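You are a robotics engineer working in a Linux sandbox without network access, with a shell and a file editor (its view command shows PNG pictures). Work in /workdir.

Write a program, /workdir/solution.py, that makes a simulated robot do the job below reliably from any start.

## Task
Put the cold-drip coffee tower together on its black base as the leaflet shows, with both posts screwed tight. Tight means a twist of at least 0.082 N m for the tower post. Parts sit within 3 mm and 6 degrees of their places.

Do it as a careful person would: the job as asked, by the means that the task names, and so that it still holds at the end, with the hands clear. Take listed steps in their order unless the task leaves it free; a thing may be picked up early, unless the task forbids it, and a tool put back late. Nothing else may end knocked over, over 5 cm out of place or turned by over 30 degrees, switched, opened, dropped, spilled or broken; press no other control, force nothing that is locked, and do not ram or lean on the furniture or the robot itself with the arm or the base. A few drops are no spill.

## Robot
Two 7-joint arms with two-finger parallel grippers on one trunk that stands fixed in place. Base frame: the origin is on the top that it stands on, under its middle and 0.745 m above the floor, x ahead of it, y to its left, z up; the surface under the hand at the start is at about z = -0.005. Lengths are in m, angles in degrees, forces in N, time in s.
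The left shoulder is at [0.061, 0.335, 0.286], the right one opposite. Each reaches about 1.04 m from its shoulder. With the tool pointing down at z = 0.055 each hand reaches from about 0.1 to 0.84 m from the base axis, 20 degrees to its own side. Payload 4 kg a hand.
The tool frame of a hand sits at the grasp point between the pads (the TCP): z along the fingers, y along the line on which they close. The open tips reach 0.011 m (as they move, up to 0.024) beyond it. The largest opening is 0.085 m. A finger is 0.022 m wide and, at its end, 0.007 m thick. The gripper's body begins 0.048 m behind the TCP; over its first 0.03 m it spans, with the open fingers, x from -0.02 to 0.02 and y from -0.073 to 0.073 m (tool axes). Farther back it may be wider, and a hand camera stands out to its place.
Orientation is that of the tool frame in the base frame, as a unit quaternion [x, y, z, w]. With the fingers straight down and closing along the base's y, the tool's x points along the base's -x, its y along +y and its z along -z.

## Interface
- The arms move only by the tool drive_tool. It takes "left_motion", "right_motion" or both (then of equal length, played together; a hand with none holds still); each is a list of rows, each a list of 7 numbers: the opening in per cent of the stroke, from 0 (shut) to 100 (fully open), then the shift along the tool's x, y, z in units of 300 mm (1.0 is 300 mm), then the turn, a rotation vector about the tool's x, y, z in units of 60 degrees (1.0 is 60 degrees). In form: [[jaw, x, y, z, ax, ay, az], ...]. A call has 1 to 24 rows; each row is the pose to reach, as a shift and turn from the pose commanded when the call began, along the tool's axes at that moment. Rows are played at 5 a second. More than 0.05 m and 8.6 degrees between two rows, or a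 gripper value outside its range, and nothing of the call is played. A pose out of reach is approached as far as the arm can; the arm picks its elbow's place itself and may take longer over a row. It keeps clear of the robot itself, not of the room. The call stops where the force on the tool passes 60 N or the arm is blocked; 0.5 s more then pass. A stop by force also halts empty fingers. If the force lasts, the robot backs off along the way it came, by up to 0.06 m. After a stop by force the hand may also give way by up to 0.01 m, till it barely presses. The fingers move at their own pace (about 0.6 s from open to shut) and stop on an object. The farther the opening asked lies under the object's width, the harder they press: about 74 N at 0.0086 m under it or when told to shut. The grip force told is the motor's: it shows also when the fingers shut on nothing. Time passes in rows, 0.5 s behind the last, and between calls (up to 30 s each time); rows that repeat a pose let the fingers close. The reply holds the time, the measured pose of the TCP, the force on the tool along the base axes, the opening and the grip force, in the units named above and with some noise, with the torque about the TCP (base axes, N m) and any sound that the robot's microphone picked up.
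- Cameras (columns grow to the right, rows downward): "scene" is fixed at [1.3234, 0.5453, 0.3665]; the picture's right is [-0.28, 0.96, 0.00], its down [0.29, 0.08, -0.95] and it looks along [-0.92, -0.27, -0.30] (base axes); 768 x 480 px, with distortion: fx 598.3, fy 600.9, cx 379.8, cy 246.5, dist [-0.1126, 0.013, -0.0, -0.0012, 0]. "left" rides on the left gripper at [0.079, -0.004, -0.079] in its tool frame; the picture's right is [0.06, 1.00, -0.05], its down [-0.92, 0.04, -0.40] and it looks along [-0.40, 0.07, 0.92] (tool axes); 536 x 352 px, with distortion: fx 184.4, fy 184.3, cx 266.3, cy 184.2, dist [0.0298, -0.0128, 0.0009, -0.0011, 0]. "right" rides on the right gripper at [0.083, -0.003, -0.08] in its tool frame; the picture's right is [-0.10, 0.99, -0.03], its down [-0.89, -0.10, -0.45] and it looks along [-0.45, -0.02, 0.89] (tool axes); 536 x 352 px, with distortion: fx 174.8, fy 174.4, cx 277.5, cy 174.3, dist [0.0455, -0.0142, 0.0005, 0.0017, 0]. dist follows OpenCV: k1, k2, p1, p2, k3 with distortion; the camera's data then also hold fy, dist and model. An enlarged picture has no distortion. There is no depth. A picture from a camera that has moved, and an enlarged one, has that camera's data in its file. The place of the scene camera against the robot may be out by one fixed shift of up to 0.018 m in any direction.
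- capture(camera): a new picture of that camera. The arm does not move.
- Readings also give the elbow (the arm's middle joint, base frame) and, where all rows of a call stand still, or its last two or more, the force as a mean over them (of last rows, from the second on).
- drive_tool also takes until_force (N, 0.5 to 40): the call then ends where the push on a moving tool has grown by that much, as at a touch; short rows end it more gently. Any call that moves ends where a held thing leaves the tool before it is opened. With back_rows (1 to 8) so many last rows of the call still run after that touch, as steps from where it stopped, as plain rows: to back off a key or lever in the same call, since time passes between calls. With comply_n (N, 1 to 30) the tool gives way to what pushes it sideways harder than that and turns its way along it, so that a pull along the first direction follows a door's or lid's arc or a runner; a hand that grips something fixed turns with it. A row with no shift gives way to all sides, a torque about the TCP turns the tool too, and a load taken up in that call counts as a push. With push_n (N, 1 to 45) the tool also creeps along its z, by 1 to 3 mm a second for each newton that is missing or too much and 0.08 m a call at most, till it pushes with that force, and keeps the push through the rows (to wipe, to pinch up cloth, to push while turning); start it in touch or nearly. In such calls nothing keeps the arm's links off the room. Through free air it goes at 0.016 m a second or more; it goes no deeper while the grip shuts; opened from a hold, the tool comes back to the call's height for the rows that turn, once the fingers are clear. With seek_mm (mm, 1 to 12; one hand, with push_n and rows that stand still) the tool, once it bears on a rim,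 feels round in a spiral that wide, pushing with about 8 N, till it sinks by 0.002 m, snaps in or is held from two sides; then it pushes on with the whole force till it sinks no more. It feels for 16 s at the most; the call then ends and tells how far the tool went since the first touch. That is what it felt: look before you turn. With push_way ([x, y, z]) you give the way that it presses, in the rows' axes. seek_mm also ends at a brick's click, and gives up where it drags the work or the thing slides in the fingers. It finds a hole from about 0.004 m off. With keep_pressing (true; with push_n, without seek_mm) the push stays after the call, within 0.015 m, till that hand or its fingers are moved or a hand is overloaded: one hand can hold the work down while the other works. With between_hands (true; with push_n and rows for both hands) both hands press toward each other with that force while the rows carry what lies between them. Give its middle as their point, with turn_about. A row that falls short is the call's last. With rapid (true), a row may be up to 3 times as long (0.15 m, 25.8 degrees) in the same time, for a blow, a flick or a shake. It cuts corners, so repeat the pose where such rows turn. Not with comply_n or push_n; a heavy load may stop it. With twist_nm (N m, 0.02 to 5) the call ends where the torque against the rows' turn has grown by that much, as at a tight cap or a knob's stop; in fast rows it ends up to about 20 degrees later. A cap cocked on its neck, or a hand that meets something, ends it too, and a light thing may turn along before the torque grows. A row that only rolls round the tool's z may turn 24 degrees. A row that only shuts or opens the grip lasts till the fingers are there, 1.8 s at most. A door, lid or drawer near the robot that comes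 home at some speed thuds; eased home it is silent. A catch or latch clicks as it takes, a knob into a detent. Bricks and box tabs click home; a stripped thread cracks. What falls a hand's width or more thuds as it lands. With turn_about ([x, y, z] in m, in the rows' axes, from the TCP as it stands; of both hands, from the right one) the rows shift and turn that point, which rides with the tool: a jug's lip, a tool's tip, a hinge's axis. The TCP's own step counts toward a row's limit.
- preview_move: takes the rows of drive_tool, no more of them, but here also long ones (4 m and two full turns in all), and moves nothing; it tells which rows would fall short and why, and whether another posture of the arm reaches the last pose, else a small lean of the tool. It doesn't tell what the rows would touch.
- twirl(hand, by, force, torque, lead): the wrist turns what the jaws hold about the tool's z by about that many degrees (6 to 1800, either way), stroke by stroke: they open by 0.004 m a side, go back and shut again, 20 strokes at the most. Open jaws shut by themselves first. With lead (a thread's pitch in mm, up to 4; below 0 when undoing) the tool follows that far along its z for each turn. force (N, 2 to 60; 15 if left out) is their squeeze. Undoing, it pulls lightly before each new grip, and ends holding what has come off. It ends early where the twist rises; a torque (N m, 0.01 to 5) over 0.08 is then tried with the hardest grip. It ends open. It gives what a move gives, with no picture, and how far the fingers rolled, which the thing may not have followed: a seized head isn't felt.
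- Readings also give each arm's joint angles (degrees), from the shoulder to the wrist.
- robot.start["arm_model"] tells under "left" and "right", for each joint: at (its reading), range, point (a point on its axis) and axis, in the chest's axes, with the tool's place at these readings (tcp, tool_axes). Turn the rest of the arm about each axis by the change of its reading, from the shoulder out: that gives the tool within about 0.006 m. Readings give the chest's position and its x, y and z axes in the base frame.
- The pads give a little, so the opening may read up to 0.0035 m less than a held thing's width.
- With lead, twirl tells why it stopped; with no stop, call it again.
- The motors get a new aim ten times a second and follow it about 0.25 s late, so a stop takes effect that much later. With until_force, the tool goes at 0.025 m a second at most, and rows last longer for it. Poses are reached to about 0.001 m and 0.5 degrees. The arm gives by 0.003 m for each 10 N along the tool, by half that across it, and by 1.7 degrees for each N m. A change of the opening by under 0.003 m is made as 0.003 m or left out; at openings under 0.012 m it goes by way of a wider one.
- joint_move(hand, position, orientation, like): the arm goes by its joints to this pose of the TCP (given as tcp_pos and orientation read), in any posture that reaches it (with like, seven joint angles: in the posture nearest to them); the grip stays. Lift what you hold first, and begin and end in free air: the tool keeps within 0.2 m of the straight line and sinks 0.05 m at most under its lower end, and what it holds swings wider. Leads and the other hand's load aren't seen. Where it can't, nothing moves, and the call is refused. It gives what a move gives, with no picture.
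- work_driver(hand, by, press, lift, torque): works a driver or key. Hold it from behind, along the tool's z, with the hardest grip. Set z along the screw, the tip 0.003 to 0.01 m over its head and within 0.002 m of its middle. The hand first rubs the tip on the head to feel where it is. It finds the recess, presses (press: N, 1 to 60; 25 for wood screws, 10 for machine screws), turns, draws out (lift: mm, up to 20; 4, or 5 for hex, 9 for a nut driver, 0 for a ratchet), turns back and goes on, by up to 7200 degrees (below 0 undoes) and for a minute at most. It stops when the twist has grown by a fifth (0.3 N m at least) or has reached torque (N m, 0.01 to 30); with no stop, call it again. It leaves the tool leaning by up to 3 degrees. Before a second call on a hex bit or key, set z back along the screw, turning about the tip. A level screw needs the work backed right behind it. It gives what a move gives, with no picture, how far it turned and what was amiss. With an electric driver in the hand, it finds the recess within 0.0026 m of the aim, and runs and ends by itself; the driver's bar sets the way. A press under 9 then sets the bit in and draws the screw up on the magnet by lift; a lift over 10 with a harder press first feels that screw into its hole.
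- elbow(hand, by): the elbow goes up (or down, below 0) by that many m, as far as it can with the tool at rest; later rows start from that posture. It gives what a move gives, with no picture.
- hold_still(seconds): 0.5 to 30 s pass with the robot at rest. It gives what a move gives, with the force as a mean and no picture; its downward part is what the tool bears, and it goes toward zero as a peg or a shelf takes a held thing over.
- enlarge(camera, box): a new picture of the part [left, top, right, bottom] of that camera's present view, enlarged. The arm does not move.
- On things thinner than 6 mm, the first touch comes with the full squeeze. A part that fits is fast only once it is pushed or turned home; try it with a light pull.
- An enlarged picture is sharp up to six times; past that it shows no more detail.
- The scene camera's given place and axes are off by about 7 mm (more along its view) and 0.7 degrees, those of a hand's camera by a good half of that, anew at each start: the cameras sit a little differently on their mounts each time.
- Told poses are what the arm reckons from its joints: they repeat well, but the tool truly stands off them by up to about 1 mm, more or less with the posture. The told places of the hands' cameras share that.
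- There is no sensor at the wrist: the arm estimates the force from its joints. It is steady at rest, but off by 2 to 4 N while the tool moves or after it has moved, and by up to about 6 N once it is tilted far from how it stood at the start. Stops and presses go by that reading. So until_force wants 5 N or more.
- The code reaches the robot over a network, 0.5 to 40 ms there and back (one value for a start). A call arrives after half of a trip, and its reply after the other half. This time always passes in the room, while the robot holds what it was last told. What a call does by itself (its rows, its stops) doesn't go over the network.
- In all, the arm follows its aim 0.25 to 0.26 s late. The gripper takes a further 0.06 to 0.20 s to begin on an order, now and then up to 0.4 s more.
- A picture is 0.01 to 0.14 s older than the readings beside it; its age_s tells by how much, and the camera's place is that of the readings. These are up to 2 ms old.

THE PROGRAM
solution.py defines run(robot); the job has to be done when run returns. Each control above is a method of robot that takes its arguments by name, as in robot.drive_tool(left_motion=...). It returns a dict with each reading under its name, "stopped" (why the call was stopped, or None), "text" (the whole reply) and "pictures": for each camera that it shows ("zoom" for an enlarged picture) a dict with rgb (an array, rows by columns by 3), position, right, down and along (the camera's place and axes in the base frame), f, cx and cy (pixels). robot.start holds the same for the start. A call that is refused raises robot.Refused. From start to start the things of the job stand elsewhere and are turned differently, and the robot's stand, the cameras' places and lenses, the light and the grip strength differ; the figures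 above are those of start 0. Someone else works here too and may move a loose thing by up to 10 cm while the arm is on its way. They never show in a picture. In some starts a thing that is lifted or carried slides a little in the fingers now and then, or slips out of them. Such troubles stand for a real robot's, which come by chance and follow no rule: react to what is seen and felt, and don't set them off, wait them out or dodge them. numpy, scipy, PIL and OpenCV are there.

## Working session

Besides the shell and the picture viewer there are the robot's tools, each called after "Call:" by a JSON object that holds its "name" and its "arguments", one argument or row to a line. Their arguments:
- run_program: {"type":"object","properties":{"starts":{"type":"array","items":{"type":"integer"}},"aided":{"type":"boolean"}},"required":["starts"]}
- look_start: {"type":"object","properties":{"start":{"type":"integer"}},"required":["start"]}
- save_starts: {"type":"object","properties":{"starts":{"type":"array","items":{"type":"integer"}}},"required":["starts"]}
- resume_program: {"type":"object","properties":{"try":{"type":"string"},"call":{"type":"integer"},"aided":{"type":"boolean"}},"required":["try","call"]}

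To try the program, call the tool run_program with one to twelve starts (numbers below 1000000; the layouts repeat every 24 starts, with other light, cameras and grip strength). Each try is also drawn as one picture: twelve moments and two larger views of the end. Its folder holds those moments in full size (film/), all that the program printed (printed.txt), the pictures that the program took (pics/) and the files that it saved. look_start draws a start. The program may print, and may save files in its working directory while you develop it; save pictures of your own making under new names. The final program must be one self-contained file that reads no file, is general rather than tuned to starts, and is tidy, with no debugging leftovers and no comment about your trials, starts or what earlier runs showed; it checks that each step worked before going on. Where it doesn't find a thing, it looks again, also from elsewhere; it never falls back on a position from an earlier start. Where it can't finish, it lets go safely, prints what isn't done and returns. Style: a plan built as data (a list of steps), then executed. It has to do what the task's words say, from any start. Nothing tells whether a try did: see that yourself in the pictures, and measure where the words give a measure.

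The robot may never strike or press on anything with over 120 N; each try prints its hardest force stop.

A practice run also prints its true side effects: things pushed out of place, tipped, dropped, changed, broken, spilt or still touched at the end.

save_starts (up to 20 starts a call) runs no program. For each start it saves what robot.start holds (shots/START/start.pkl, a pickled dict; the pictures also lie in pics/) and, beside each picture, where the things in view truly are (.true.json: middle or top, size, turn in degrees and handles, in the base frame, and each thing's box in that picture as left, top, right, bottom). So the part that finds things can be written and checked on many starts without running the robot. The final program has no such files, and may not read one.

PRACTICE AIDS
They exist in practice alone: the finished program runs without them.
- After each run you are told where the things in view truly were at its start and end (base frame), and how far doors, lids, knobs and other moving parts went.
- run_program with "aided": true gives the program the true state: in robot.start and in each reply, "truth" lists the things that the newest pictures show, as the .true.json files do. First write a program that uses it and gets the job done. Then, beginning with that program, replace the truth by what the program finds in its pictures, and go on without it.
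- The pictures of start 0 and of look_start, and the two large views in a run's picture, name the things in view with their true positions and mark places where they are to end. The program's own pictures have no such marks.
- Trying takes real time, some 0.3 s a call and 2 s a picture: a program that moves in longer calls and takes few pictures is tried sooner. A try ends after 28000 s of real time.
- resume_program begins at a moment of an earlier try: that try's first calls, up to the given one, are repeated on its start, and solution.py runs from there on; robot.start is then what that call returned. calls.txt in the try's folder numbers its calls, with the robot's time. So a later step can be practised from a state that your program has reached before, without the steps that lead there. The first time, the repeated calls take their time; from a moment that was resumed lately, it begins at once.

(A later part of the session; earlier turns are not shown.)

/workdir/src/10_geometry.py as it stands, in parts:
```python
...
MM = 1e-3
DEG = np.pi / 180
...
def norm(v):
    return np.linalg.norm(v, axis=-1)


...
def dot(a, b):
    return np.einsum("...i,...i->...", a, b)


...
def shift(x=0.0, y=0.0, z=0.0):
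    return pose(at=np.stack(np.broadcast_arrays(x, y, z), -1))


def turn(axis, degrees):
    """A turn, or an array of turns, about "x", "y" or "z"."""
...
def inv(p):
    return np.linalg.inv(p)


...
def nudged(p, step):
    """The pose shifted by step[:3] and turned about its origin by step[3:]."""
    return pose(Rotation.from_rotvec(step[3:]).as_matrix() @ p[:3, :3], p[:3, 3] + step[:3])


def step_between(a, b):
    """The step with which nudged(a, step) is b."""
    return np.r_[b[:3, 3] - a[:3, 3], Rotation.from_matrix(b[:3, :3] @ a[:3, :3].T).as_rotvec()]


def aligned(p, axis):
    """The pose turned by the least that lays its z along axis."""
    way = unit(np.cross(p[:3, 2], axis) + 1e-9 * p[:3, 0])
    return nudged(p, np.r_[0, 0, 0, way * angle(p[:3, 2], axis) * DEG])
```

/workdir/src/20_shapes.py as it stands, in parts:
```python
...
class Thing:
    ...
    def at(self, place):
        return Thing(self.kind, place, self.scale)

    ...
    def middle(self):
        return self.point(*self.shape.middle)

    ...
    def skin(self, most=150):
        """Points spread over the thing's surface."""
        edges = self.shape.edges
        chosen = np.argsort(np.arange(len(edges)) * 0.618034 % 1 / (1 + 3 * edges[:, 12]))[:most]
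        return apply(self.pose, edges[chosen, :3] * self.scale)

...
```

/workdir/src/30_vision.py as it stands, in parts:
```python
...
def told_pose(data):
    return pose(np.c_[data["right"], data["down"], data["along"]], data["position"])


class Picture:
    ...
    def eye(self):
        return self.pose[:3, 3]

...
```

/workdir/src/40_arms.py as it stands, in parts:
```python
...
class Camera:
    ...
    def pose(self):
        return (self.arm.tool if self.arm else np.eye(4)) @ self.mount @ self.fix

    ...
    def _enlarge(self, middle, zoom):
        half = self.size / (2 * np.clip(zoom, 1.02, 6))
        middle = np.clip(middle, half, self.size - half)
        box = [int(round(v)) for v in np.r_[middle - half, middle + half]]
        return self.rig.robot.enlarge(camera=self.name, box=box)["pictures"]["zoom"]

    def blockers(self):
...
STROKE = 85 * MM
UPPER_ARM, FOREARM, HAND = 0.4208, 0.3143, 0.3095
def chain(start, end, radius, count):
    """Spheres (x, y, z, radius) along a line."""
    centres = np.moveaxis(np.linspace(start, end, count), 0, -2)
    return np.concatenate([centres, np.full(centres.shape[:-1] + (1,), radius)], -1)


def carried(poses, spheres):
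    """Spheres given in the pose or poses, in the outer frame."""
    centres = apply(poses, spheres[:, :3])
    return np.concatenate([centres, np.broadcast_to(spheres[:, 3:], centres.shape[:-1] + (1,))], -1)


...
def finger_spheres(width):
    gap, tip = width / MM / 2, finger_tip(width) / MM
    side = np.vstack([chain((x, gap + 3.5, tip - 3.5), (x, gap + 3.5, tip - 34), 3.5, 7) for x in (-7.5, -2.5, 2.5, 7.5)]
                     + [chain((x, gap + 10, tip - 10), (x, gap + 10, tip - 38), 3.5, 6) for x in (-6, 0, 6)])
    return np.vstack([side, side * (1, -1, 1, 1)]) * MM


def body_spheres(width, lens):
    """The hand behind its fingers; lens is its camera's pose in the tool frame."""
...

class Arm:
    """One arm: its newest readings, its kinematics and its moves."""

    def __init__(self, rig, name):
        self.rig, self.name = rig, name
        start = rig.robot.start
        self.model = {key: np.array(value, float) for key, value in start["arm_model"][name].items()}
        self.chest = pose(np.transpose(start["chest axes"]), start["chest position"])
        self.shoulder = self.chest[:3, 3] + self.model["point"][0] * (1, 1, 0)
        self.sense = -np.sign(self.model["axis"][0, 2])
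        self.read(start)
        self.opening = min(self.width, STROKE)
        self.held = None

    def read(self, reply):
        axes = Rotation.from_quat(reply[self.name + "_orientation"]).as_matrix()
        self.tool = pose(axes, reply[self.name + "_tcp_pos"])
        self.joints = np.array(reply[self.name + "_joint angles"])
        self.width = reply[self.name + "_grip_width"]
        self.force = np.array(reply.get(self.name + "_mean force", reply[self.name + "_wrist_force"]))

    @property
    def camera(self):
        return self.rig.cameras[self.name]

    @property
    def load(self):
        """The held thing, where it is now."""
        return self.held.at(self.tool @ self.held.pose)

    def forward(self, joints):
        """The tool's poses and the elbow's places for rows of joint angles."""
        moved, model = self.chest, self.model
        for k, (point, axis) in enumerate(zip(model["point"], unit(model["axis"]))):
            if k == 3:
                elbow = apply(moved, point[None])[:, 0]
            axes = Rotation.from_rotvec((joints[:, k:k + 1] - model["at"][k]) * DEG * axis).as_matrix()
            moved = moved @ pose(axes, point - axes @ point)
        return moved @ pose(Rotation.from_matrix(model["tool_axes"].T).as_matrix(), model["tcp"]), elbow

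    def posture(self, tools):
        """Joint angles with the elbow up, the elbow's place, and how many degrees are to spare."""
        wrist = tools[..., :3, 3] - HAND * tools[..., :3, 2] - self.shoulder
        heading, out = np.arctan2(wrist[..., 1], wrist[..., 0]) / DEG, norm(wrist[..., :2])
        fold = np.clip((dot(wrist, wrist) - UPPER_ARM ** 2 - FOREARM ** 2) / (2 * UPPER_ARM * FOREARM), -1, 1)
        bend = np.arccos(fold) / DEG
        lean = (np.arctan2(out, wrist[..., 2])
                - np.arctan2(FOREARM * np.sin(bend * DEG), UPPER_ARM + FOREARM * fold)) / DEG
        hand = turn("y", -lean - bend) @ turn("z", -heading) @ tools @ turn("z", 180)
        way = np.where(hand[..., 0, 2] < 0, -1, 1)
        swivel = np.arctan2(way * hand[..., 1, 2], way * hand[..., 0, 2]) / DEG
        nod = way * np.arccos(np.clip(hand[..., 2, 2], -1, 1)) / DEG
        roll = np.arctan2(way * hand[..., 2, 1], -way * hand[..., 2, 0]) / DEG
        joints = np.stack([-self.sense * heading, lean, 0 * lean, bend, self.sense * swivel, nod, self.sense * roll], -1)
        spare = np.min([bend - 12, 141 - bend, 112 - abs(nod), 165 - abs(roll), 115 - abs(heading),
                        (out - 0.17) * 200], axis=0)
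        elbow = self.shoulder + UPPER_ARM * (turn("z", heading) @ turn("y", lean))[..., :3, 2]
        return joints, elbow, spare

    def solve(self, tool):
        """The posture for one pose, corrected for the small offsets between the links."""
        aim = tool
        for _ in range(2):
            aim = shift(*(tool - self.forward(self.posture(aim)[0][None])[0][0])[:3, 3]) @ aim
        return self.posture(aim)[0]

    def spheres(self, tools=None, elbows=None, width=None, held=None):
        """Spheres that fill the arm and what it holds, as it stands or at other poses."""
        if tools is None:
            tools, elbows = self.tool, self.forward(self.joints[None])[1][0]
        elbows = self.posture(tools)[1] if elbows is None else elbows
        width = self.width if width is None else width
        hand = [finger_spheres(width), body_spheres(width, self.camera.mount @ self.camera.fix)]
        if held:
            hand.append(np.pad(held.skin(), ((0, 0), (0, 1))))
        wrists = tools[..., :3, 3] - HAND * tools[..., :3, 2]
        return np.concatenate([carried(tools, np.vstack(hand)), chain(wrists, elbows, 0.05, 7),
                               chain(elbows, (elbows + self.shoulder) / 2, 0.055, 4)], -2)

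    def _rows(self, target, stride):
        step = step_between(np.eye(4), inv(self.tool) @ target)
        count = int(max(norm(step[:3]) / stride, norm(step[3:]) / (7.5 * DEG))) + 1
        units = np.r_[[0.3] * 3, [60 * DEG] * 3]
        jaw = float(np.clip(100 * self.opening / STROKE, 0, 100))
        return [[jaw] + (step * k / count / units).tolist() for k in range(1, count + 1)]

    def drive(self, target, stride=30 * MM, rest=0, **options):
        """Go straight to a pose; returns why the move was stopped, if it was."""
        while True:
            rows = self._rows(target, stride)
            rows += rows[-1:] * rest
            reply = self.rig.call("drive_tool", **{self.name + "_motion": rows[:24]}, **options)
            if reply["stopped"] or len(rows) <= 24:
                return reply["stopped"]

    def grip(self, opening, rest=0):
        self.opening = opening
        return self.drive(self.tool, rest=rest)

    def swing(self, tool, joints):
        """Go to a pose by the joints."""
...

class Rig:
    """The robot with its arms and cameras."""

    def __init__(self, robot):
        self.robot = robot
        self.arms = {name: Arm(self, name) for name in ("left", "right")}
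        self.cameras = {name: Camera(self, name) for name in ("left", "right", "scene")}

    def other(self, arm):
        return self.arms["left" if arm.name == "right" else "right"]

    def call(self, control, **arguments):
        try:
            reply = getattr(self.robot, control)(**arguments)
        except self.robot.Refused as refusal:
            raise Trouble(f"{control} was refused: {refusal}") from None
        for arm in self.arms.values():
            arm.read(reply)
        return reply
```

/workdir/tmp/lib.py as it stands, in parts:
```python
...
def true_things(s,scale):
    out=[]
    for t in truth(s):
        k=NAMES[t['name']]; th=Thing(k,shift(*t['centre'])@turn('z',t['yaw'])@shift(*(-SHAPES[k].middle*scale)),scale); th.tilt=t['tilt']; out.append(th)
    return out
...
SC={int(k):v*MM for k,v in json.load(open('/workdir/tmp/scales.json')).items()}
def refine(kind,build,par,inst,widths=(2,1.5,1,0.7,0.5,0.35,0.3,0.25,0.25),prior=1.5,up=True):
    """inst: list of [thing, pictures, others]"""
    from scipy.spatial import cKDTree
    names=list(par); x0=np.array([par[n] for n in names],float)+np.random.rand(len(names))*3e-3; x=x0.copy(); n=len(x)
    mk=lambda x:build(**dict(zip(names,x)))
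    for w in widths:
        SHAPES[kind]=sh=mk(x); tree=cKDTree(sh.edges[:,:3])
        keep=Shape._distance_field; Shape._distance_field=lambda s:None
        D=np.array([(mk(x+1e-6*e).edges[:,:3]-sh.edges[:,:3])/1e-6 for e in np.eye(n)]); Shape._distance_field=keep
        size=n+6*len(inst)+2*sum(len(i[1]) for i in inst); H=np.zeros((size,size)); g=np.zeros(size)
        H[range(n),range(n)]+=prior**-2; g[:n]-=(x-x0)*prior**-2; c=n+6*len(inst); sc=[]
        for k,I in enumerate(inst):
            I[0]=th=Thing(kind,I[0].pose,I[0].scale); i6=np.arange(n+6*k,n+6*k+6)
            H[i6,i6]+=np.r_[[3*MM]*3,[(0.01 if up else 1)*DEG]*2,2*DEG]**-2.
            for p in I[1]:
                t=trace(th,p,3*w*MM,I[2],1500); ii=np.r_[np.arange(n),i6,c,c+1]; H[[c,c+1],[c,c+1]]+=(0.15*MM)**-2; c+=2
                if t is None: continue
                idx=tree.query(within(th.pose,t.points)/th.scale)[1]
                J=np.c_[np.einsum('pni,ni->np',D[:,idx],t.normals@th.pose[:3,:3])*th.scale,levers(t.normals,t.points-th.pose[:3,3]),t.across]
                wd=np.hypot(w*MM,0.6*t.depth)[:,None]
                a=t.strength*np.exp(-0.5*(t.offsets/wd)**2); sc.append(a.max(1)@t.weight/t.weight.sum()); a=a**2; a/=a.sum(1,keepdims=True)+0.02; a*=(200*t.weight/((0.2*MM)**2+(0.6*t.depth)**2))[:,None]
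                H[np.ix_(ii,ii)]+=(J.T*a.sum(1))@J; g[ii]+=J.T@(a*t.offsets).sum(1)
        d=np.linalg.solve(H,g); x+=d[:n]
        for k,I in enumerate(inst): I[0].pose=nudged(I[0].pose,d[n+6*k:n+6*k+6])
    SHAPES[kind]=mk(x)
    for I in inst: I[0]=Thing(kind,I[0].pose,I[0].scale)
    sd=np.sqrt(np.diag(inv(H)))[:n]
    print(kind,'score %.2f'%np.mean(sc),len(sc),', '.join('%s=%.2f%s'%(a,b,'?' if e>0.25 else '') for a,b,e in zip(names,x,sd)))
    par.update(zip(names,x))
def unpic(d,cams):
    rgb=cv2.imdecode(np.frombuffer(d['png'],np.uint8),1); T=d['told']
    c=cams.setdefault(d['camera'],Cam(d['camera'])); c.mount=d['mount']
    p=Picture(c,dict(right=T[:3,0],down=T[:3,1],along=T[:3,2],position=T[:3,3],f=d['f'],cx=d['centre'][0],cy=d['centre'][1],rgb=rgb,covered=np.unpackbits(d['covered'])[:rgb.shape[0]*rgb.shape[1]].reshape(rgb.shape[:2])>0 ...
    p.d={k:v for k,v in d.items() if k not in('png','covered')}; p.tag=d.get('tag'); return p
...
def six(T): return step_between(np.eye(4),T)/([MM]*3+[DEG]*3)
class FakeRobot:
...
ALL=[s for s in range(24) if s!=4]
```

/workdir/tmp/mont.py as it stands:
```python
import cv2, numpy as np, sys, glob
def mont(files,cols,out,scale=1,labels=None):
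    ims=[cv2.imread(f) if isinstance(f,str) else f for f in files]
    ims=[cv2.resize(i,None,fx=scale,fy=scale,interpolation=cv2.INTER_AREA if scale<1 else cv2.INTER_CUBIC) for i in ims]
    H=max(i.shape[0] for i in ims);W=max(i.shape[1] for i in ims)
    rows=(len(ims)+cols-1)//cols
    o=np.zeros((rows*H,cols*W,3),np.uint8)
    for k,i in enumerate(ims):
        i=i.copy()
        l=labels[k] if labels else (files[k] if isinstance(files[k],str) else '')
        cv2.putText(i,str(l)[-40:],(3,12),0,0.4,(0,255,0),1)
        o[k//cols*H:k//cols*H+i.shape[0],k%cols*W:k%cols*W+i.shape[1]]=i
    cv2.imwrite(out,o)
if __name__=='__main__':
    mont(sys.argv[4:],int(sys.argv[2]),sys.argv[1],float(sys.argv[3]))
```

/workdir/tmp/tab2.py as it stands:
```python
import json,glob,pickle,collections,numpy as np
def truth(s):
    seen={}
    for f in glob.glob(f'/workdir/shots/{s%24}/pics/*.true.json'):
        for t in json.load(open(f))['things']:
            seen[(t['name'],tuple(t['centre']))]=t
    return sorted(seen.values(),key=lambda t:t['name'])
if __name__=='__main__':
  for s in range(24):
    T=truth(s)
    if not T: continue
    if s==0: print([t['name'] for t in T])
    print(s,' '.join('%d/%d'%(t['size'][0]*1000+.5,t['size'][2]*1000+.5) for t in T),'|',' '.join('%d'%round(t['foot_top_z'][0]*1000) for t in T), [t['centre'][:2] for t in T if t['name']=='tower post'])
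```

View /workdir/tmp/a.png

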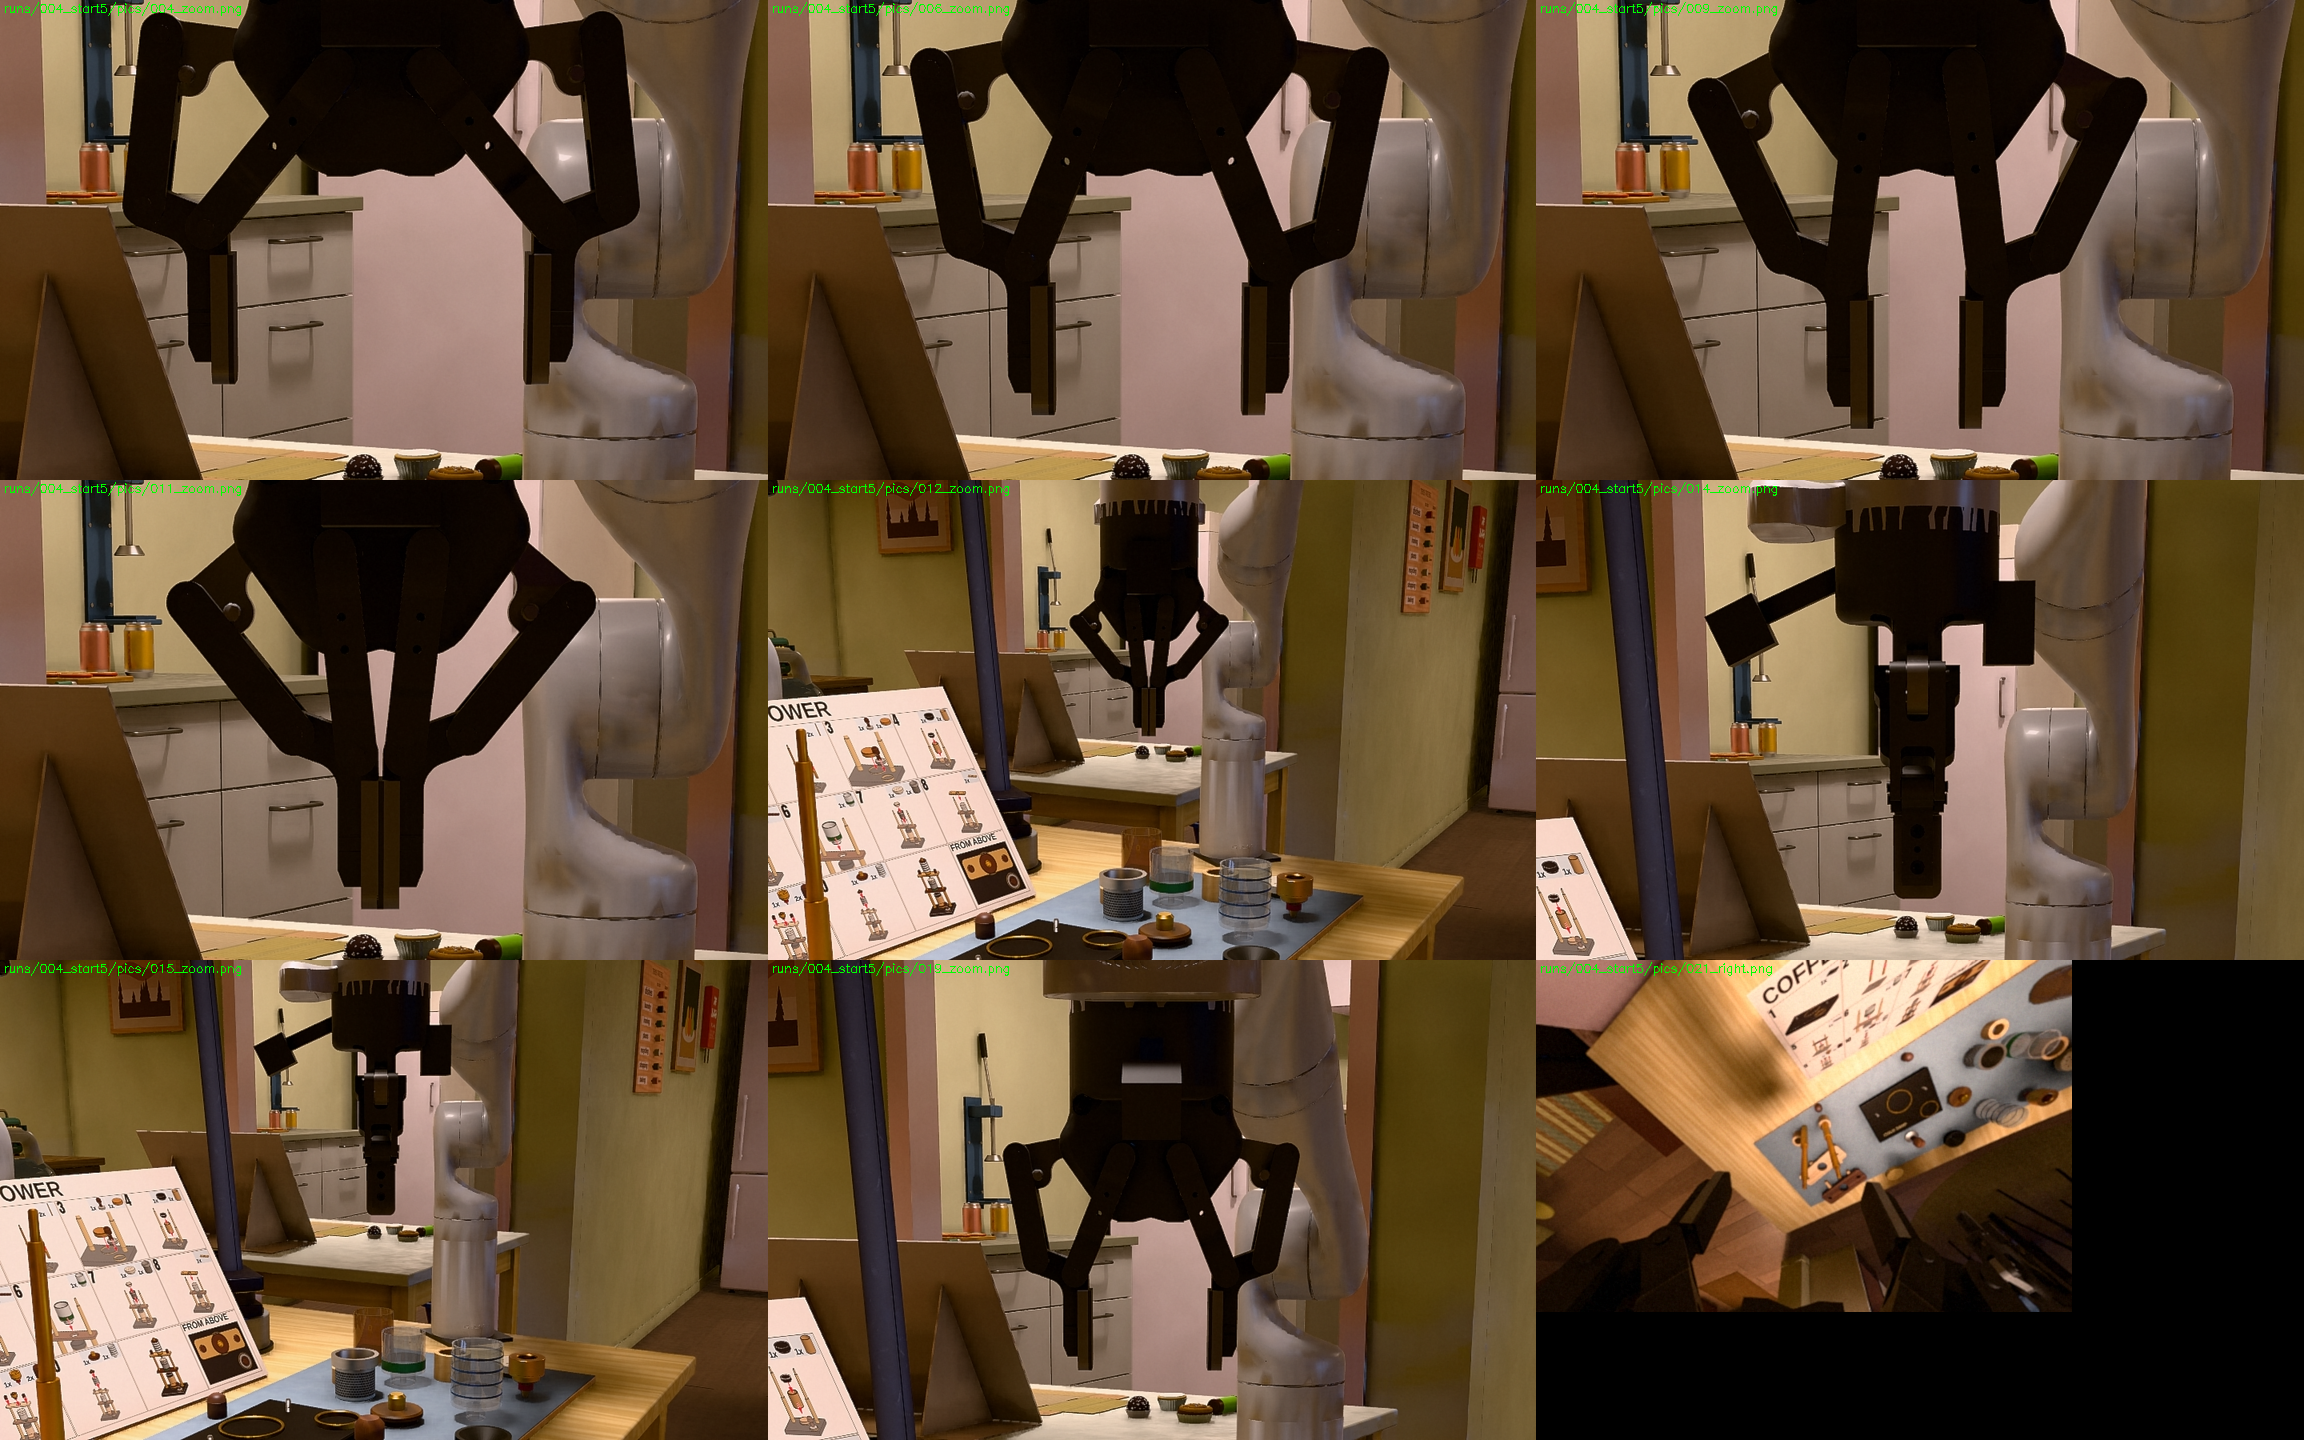

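```bash
cd /workdir && python tmp/mont.py tmp/a.png 3 0.62 runs/003_start5/pics/00{1,2,3,4,5,6}_zoom.png
```

```text
(no output)
```

View /workdir/tmp/a.png

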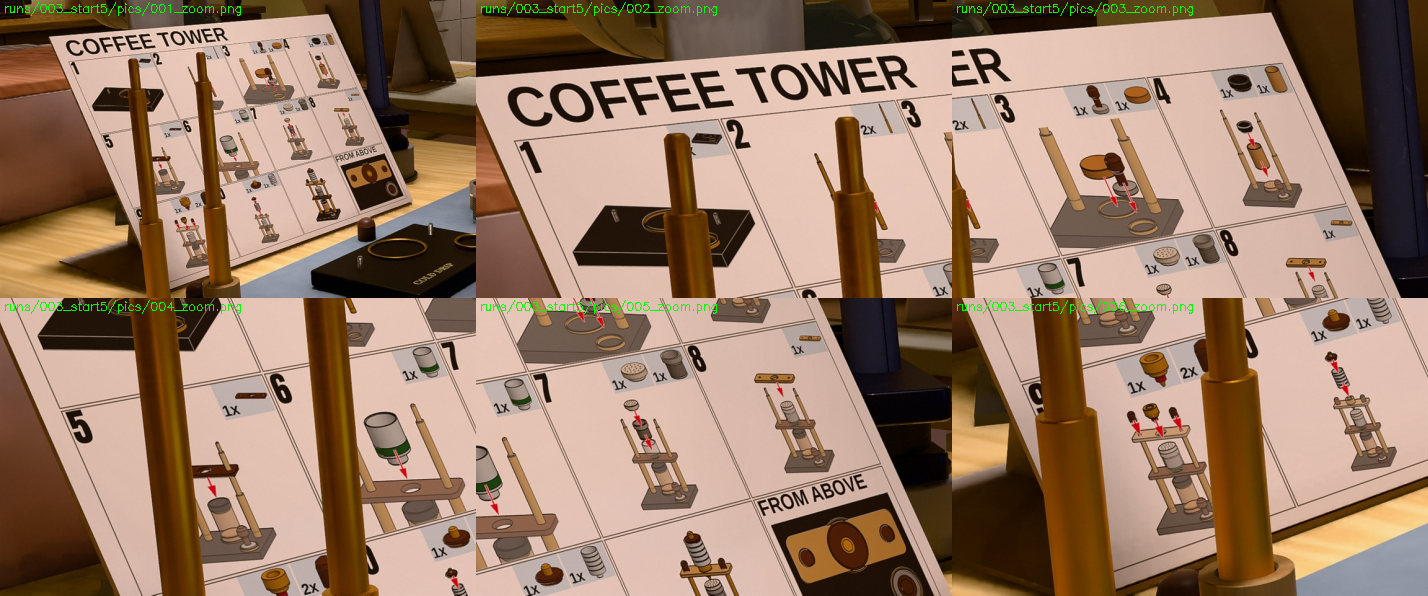

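```bash
cd /workdir && cat > tmp/t.py <<'E'
from lib import *
rig=Rig(FakeRobot(5))
for a in rig.arms.values():
    print(a.name,a.sense,a.shoulder*1000); print(a.model['range'].T); print(a.model['point']*1000)
for s in ALL:
    r=Rig(FakeRobot(s)); T=true_things(s,SC[s])
    print(s,'%.3f'%(SC[s]*1000),[ (np.round(t.middle[:2],2).tolist(), round(float(min(norm(t.middle[:2]-a.shoulder[:2]) for a in r.arms.values())),3)) for t in T if t.kind in('post','dark shelf','pale shelf')], r.arms['right'].tool[:3,3],r.arms['left'].tool[:3,3])
E
python tmp/t.py
```

```text
left 1.0 [ 60.1 330.1 285.8]
[[-175. -126. -175.    2. -175. -117. -175.]
 [ 175.  126.  175.  145.  175.  117.  175.]]
[[  60.   330.  -128.3]
 [  60.9  335.3    0. ]
 [ 144.9  327.2  192.9]
 [ 223.8  308.   387. ]
 [ 371.7  167.8  342.7]
 [ 448.7   98.9  319.6]
 [ 448.6   98.7  152.1]]
right -1.0 [  60.1 -329.9  285.8]
[[-175. -126. -175.    2. -175. -117. -175.]
 [ 175.  126.  175.  145.  175.  117.  175.]]
[[  60.  -330.  -128.3]
 [  56.2 -333.8    0. ]
 [ 145.4 -430.5  164.4]
 [ 235.7 -518.9  332.7]
 [ 381.  -369.6  323.6]
 [ 456.4 -295.5  317. ]
 [ 456.2 -295.3  149.6]]
0 0.957 [([0.81, 0.25], 0.753), ([0.78, 0.38], 0.726), ([0.74, 0.14], 0.706), ([0.82, 0.17], 0.774)] [0.37 0.05 0.24] [0.46 0.52 0.37]
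1 1.000 [([0.63, -0.16], 0.594), ([0.71, -0.09], 0.693), ([0.5, -0.21], 0.455), ([0.56, -0.27], 0.507)] [ 0.45 -0.11  0.33] [0.48 0.26 0.32]
2 0.968 [([0.7, -0.19], 0.657), ([0.64, -0.26], 0.579), ([0.5, -0.26], 0.449), ([0.56, -0.33], 0.497)] [ 0.4  -0.23  0.29] [0.37 0.08 0.33]
3 0.949 [([0.73, -0.16], 0.69), ([0.62, -0.25], 0.569), ([0.5, -0.26], 0.448), ([0.56, -0.33], 0.496)] [ 0.51 -0.2   0.29] [0.44 0.14 0.35]
5 0.976 [([0.73, -0.18], 0.69), ([0.65, -0.27], 0.596), ([0.5, -0.28], 0.445), ([0.53, -0.33], 0.47)] [ 0.46 -0.3   0.29] [0.45 0.1  0.3 ]
6 0.942 [([0.64, -0.18], 0.604), ([0.71, -0.14], 0.674), ([0.51, -0.24], 0.46), ([0.57, -0.3], 0.511)] [ 0.43 -0.17  0.31] [0.44 0.14 0.32]
7 1.000 [([0.75, -0.14], 0.713), ([0.67, -0.21], 0.619), ([0.53, -0.26], 0.478), ([0.58, -0.35], 0.519)] [ 0.41 -0.22  0.35] [0.43 0.16 0.31]
8 0.939 [([0.6, -0.23], 0.553), ([0.68, -0.16], 0.637), ([0.47, -0.24], 0.42), ([0.53, -0.34], 0.473)] [ 0.43 -0.16  0.32] [0.44 0.14 0.28]
9 0.946 [([0.71, -0.03], 0.716), ([0.65, -0.09], 0.634), ([0.52, -0.14], 0.5), ([0.6, -0.22], 0.55)] [ 0.37 -0.06  0.33] [0.47 0.44 0.31]
10 0.938 [([0.75, -0.06], 0.739), ([0.67, -0.11], 0.649), ([0.55, -0.17], 0.511), ([0.61, -0.22], 0.559)] [0.38 0.01 0.34] [0.45 0.44 0.32]
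11 0.933 [([0.72, -0.08], 0.701), ([0.63, -0.18], 0.588), ([0.52, -0.22], 0.474), ([0.58, -0.28], 0.523)] [ 0.37 -0.04  0.29] [0.45 0.31 0.31]
12 0.946 [([0.72, -0.05], 0.718), ([0.66, -0.13], 0.634), ([0.54, -0.18], 0.504), ([0.59, -0.21], 0.544)] [ 0.45 -0.07  0.28] [0.48 0.26 0.26]
13 0.932 [([0.6, -0.17], 0.562), ([0.65, -0.1], 0.637), ([0.46, -0.19], 0.421), ([0.51, -0.25], 0.461)] [ 0.38 -0.    0.32] [0.45 0.31 0.37]
14 0.949 [([0.72, -0.12], 0.695), ([0.63, -0.16], 0.599), ([0.52, -0.2], 0.474), ([0.57, -0.26], 0.518)] [ 0.44 -0.12  0.29] [0.5  0.21 0.26]
15 1.000 [([0.68, -0.17], 0.636), ([0.76, -0.12], 0.729), ([0.52, -0.22], 0.477), ([0.57, -0.26], 0.517)] [ 0.37 -0.06  0.34] [0.44 0.31 0.28]
16 0.996 [([0.75, -0.16], 0.712), ([0.65, -0.23], 0.595), ([0.52, -0.27], 0.462), ([0.6, -0.33], 0.539)] [ 0.48 -0.25  0.31] [0.43 0.16 0.36]
17 0.974 [([0.69, -0.17], 0.651), ([0.75, -0.1], 0.723), ([0.55, -0.21], 0.504), ([0.61, -0.27], 0.556)] [ 0.45 -0.1   0.29] [0.44 0.33 0.32]
18 0.925 [([0.68, -0.17], 0.638), ([0.77, -0.09], 0.746), ([0.57, -0.22], 0.527), ([0.64, -0.27], 0.583)] [ 0.44 -0.12  0.26] [0.47 0.27 0.32]
19 0.988 [([0.64, -0.24], 0.582), ([0.71, -0.16], 0.674), ([0.5, -0.24], 0.454), ([0.56, -0.34], 0.499)] [ 0.45 -0.08  0.35] [0.37 0.27 0.36]
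20 0.982 [([0.71, -0.16], 0.669), ([0.66, -0.25], 0.609), ([0.49, -0.28], 0.434), ([0.57, -0.33], 0.511)] [ 0.44 -0.14  0.33] [0.41 0.22 0.36]
21 0.953 [([0.63, -0.11], 0.614), ([0.68, -0.03], 0.694), ([0.51, -0.15], 0.487), ([0.58, -0.23], 0.527)] [ 0.37 -0.03  0.29] [0.52 0.41 0.28]
22 0.953 [([0.65, -0.16], 0.613), ([0.73, -0.09], 0.717), ([0.5, -0.19], 0.465), ([0.59, -0.25], 0.54)] [ 0.43 -0.15  0.36] [0.43 0.17 0.32]
23 0.976 [([0.68, -0.11], 0.656), ([0.74, -0.04], 0.742), ([0.55, -0.18], 0.512), ([0.62, -0.27], 0.565)] [ 0.43 -0.16  0.3 ] [0.48 0.26 0.34]
```

```bash
cd /workdir && python - <<'E'
import re
p='src/40_arms.py'; s=open(p).read()
a=s.index('class Arm:'); b=s.index('class Rig:')
new='''class Arm:
    """One arm: its newest readings, its kinematics and its plain moves."""

    def __init__(self, rig, name):
        self.rig, self.name = rig, name
        start = rig.robot.start
        model = start["arm_model"][name]
        self.shoulder = np.add(start["chest position"], np.multiply(model["point"][0], (1, 1, 0)))
        self.sense = -np.sign(model["axis"][0][2])
        self.read(start)
        self.opening = min(self.width, STROKE)
        self.held = None

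    def read(self, reply):
        axes = Rotation.from_quat(reply[self.name + "_orientation"]).as_matrix()
        self.tool = pose(axes, reply[self.name + "_tcp_pos"])
        self.joints = np.array(reply[self.name + "_joint angles"])
        self.elbow = np.array(reply[self.name + "_elbow"])
        self.width = reply[self.name + "_grip_width"]
        self.force = np.array(reply.get(self.name + "_mean force", reply[self.name + "_wrist_force"]))

    @property
    def camera(self):
        return self.rig.cameras[self.name]

    @property
    def load(self):
        """The held thing, where it is now."""
        return self.held.at(self.tool @ self.held.pose)

    def posture(self, tools):
        """Joint angles with the elbow up, the elbow's place, and how many degrees are to spare."""
        wrist = tools[..., :3, 3] - HAND * tools[..., :3, 2] - self.shoulder
        heading, out = np.arctan2(wrist[..., 1], wrist[..., 0]) / DEG, norm(wrist[..., :2])
        fold = np.clip((dot(wrist, wrist) - UPPER_ARM ** 2 - FOREARM ** 2) / (2 * UPPER_ARM * FOREARM), -1, 1)
        bend = np.arccos(fold) / DEG
        lean = (np.arctan2(out, wrist[..., 2])
                - np.arctan2(FOREARM * np.sin(bend * DEG), UPPER_ARM + FOREARM * fold)) / DEG
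        hand = turn("y", -lean - bend) @ turn("z", -heading) @ tools @ turn("z", 180)
        way = np.where(hand[..., 0, 2] < 0, -1, 1)
        swivel = np.arctan2(way * hand[..., 1, 2], way * hand[..., 0, 2]) / DEG
        nod = way * np.arccos(np.clip(hand[..., 2, 2], -1, 1)) / DEG
        roll = np.arctan2(way * hand[..., 2, 1], -way * hand[..., 2, 0]) / DEG
        joints = np.stack([-self.sense * heading, lean, 0 * lean, bend, self.sense * swivel, nod, self.sense * roll], -1)
        spare = np.min([bend - 12, 141 - bend, 112 - abs(nod), 165 - abs(roll), 115 - abs(heading),
                        (out - 0.17) * 200], axis=0)
        elbow = self.shoulder + UPPER_ARM * (turn("z", heading) @ turn("y", lean))[..., :3, 2]
        return joints, elbow, spare

    def forward(self, joints):
        """The tool's poses for such joint angles as posture gives."""
        heading, lean, _, bend, swivel, nod, roll = np.moveaxis(joints, -1, 0)
        return (shift(*self.shoulder) @ turn("z", -self.sense * heading) @ turn("y", lean) @ shift(z=UPPER_ARM)
                @ turn("y", bend) @ shift(z=FOREARM) @ turn("z", self.sense * swivel) @ turn("y", nod)
                @ shift(z=HAND) @ turn("z", self.sense * roll + 180))

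    def spheres(self, tools=None, width=None, held=None):
        """Spheres that fill the arm and what it holds, as it stands or at other poses."""
        tools, elbows = (self.tool, self.elbow) if tools is None else (tools, self.posture(tools)[1])
        width = self.width if width is None else width
        hand = [finger_spheres(width), body_spheres(width, self.camera.mount @ self.camera.fix)]
        if held:
            hand.append(np.pad(held.skin(), ((0, 0), (0, 1))))
        wrists = tools[..., :3, 3] - HAND * tools[..., :3, 2]
        return np.concatenate([carried(tools, np.vstack(hand)), chain(wrists, elbows, 0.05, 7),
                               chain(elbows, (elbows + self.shoulder) / 2, 0.055, 4)], -2)

    def follow(self, poses, **options):
        """Go through the poses, one for each row; returns why the move was stopped, if it was."""
        jaw = float(np.clip(100 * self.opening / STROKE, 0, 100))
        units = np.r_[[0.3] * 3, [60 * DEG] * 3]
        for batch in np.array_split(poses, (len(poses) + 21) // 22):
            rows = [[jaw] + (step_between(np.eye(4), inv(self.tool) @ p) / units).tolist() for p in batch]
            stopped = self.rig.call("drive_tool", **{self.name + "_motion": rows}, **options)["stopped"]
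            if stopped:
                return stopped

    def drive(self, target, stride=30 * MM, rest=0, **options):
        """Go straight to a pose."""
        return self.follow(np.array(list(line(self.tool, target, stride)) + [target] * rest), **options)

    def grip(self, opening, rest=0):
        self.opening = opening
        return self.drive(self.tool, rest=rest)

    def swing(self, tool):
        """Go to a pose by the joints, ending with the elbow up."""
        orientation = Rotation.from_matrix(tool[:3, :3]).as_quat().tolist()
        return self.rig.call("joint_move", hand=self.name, position=tool[:3, 3].tolist(),
                             orientation=orientation, like=self.posture(tool)[0].tolist())["stopped"]


'''
s=s[:a]+new+s[b:]
s=s.replace('''        return self.rig.robot.enlarge(camera=self.name, box=box)["pictures"]["zoom"]
''','''        shot = self.rig.robot.enlarge(camera=self.name, box=box)["pictures"]["zoom"]
        if self.arm:
            self.arm.tool = told_pose(shot) @ inv(self.mount)
        return shot
''')
open(p,'w').write(s)
p='src/10_geometry.py'; s=open(p).read()
s=s.replace('''def aligned(''','''def line(a, b, stride):
    """Poses that lead from a to b, no more than stride and 8 degrees apart."""
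    step = step_between(a, b)
    count = int(max(norm(step[:3]) / stride, norm(step[3:]) / (8 * DEG))) + 1
    return np.array([nudged(a, step * k / count) for k in range(1, count + 1)])


def aligned(''')
open(p,'w').write(s)
E
cat runs/007_start10/pics/012_zoom.json; cat > tmp/t.py <<'E'
from lib import *
rig=Rig(FakeRobot(5))
a=rig.arms['right']
T=shift(0.5,0,0.2)@turn('z',40)@turn('y',150)@turn('z',30)
q=a.posture(T)[0]; print(q, six(inv(T)@a.forward(q)))
print(rig.robot.start['pictures']['right']['right'],repr(rig.robot.start['pictures']['right']['position']))
print(a.posture(a.tool)[0],a.joints)
E
python tmp/t.py
```

```text
{"position": [0.4259, 0.0581, 0.4212], "right": [-0.3621, 0.9318, -0.0289], "down": [0.807, 0.3288, 0.4907], "along": [0.4666, 0.1543, -0.8709], "f": 561.9, "cx": 736.3, "cy": 177.4, "age_s": 0.03}[ 35.64  22.23   0.   109.04  -6.73  18.93 160.14] [ 0. -0. -0.  0.  0. -0.]
[-0.08  1.   -0.02] array([ 0.37, -0.3 ,  0.37])
[  5.02  13.37   0.    93.72  -0.    72.9  174.98] [-44.5  38.6 -86.9  92.1  38.6  86.4 135.6]
```

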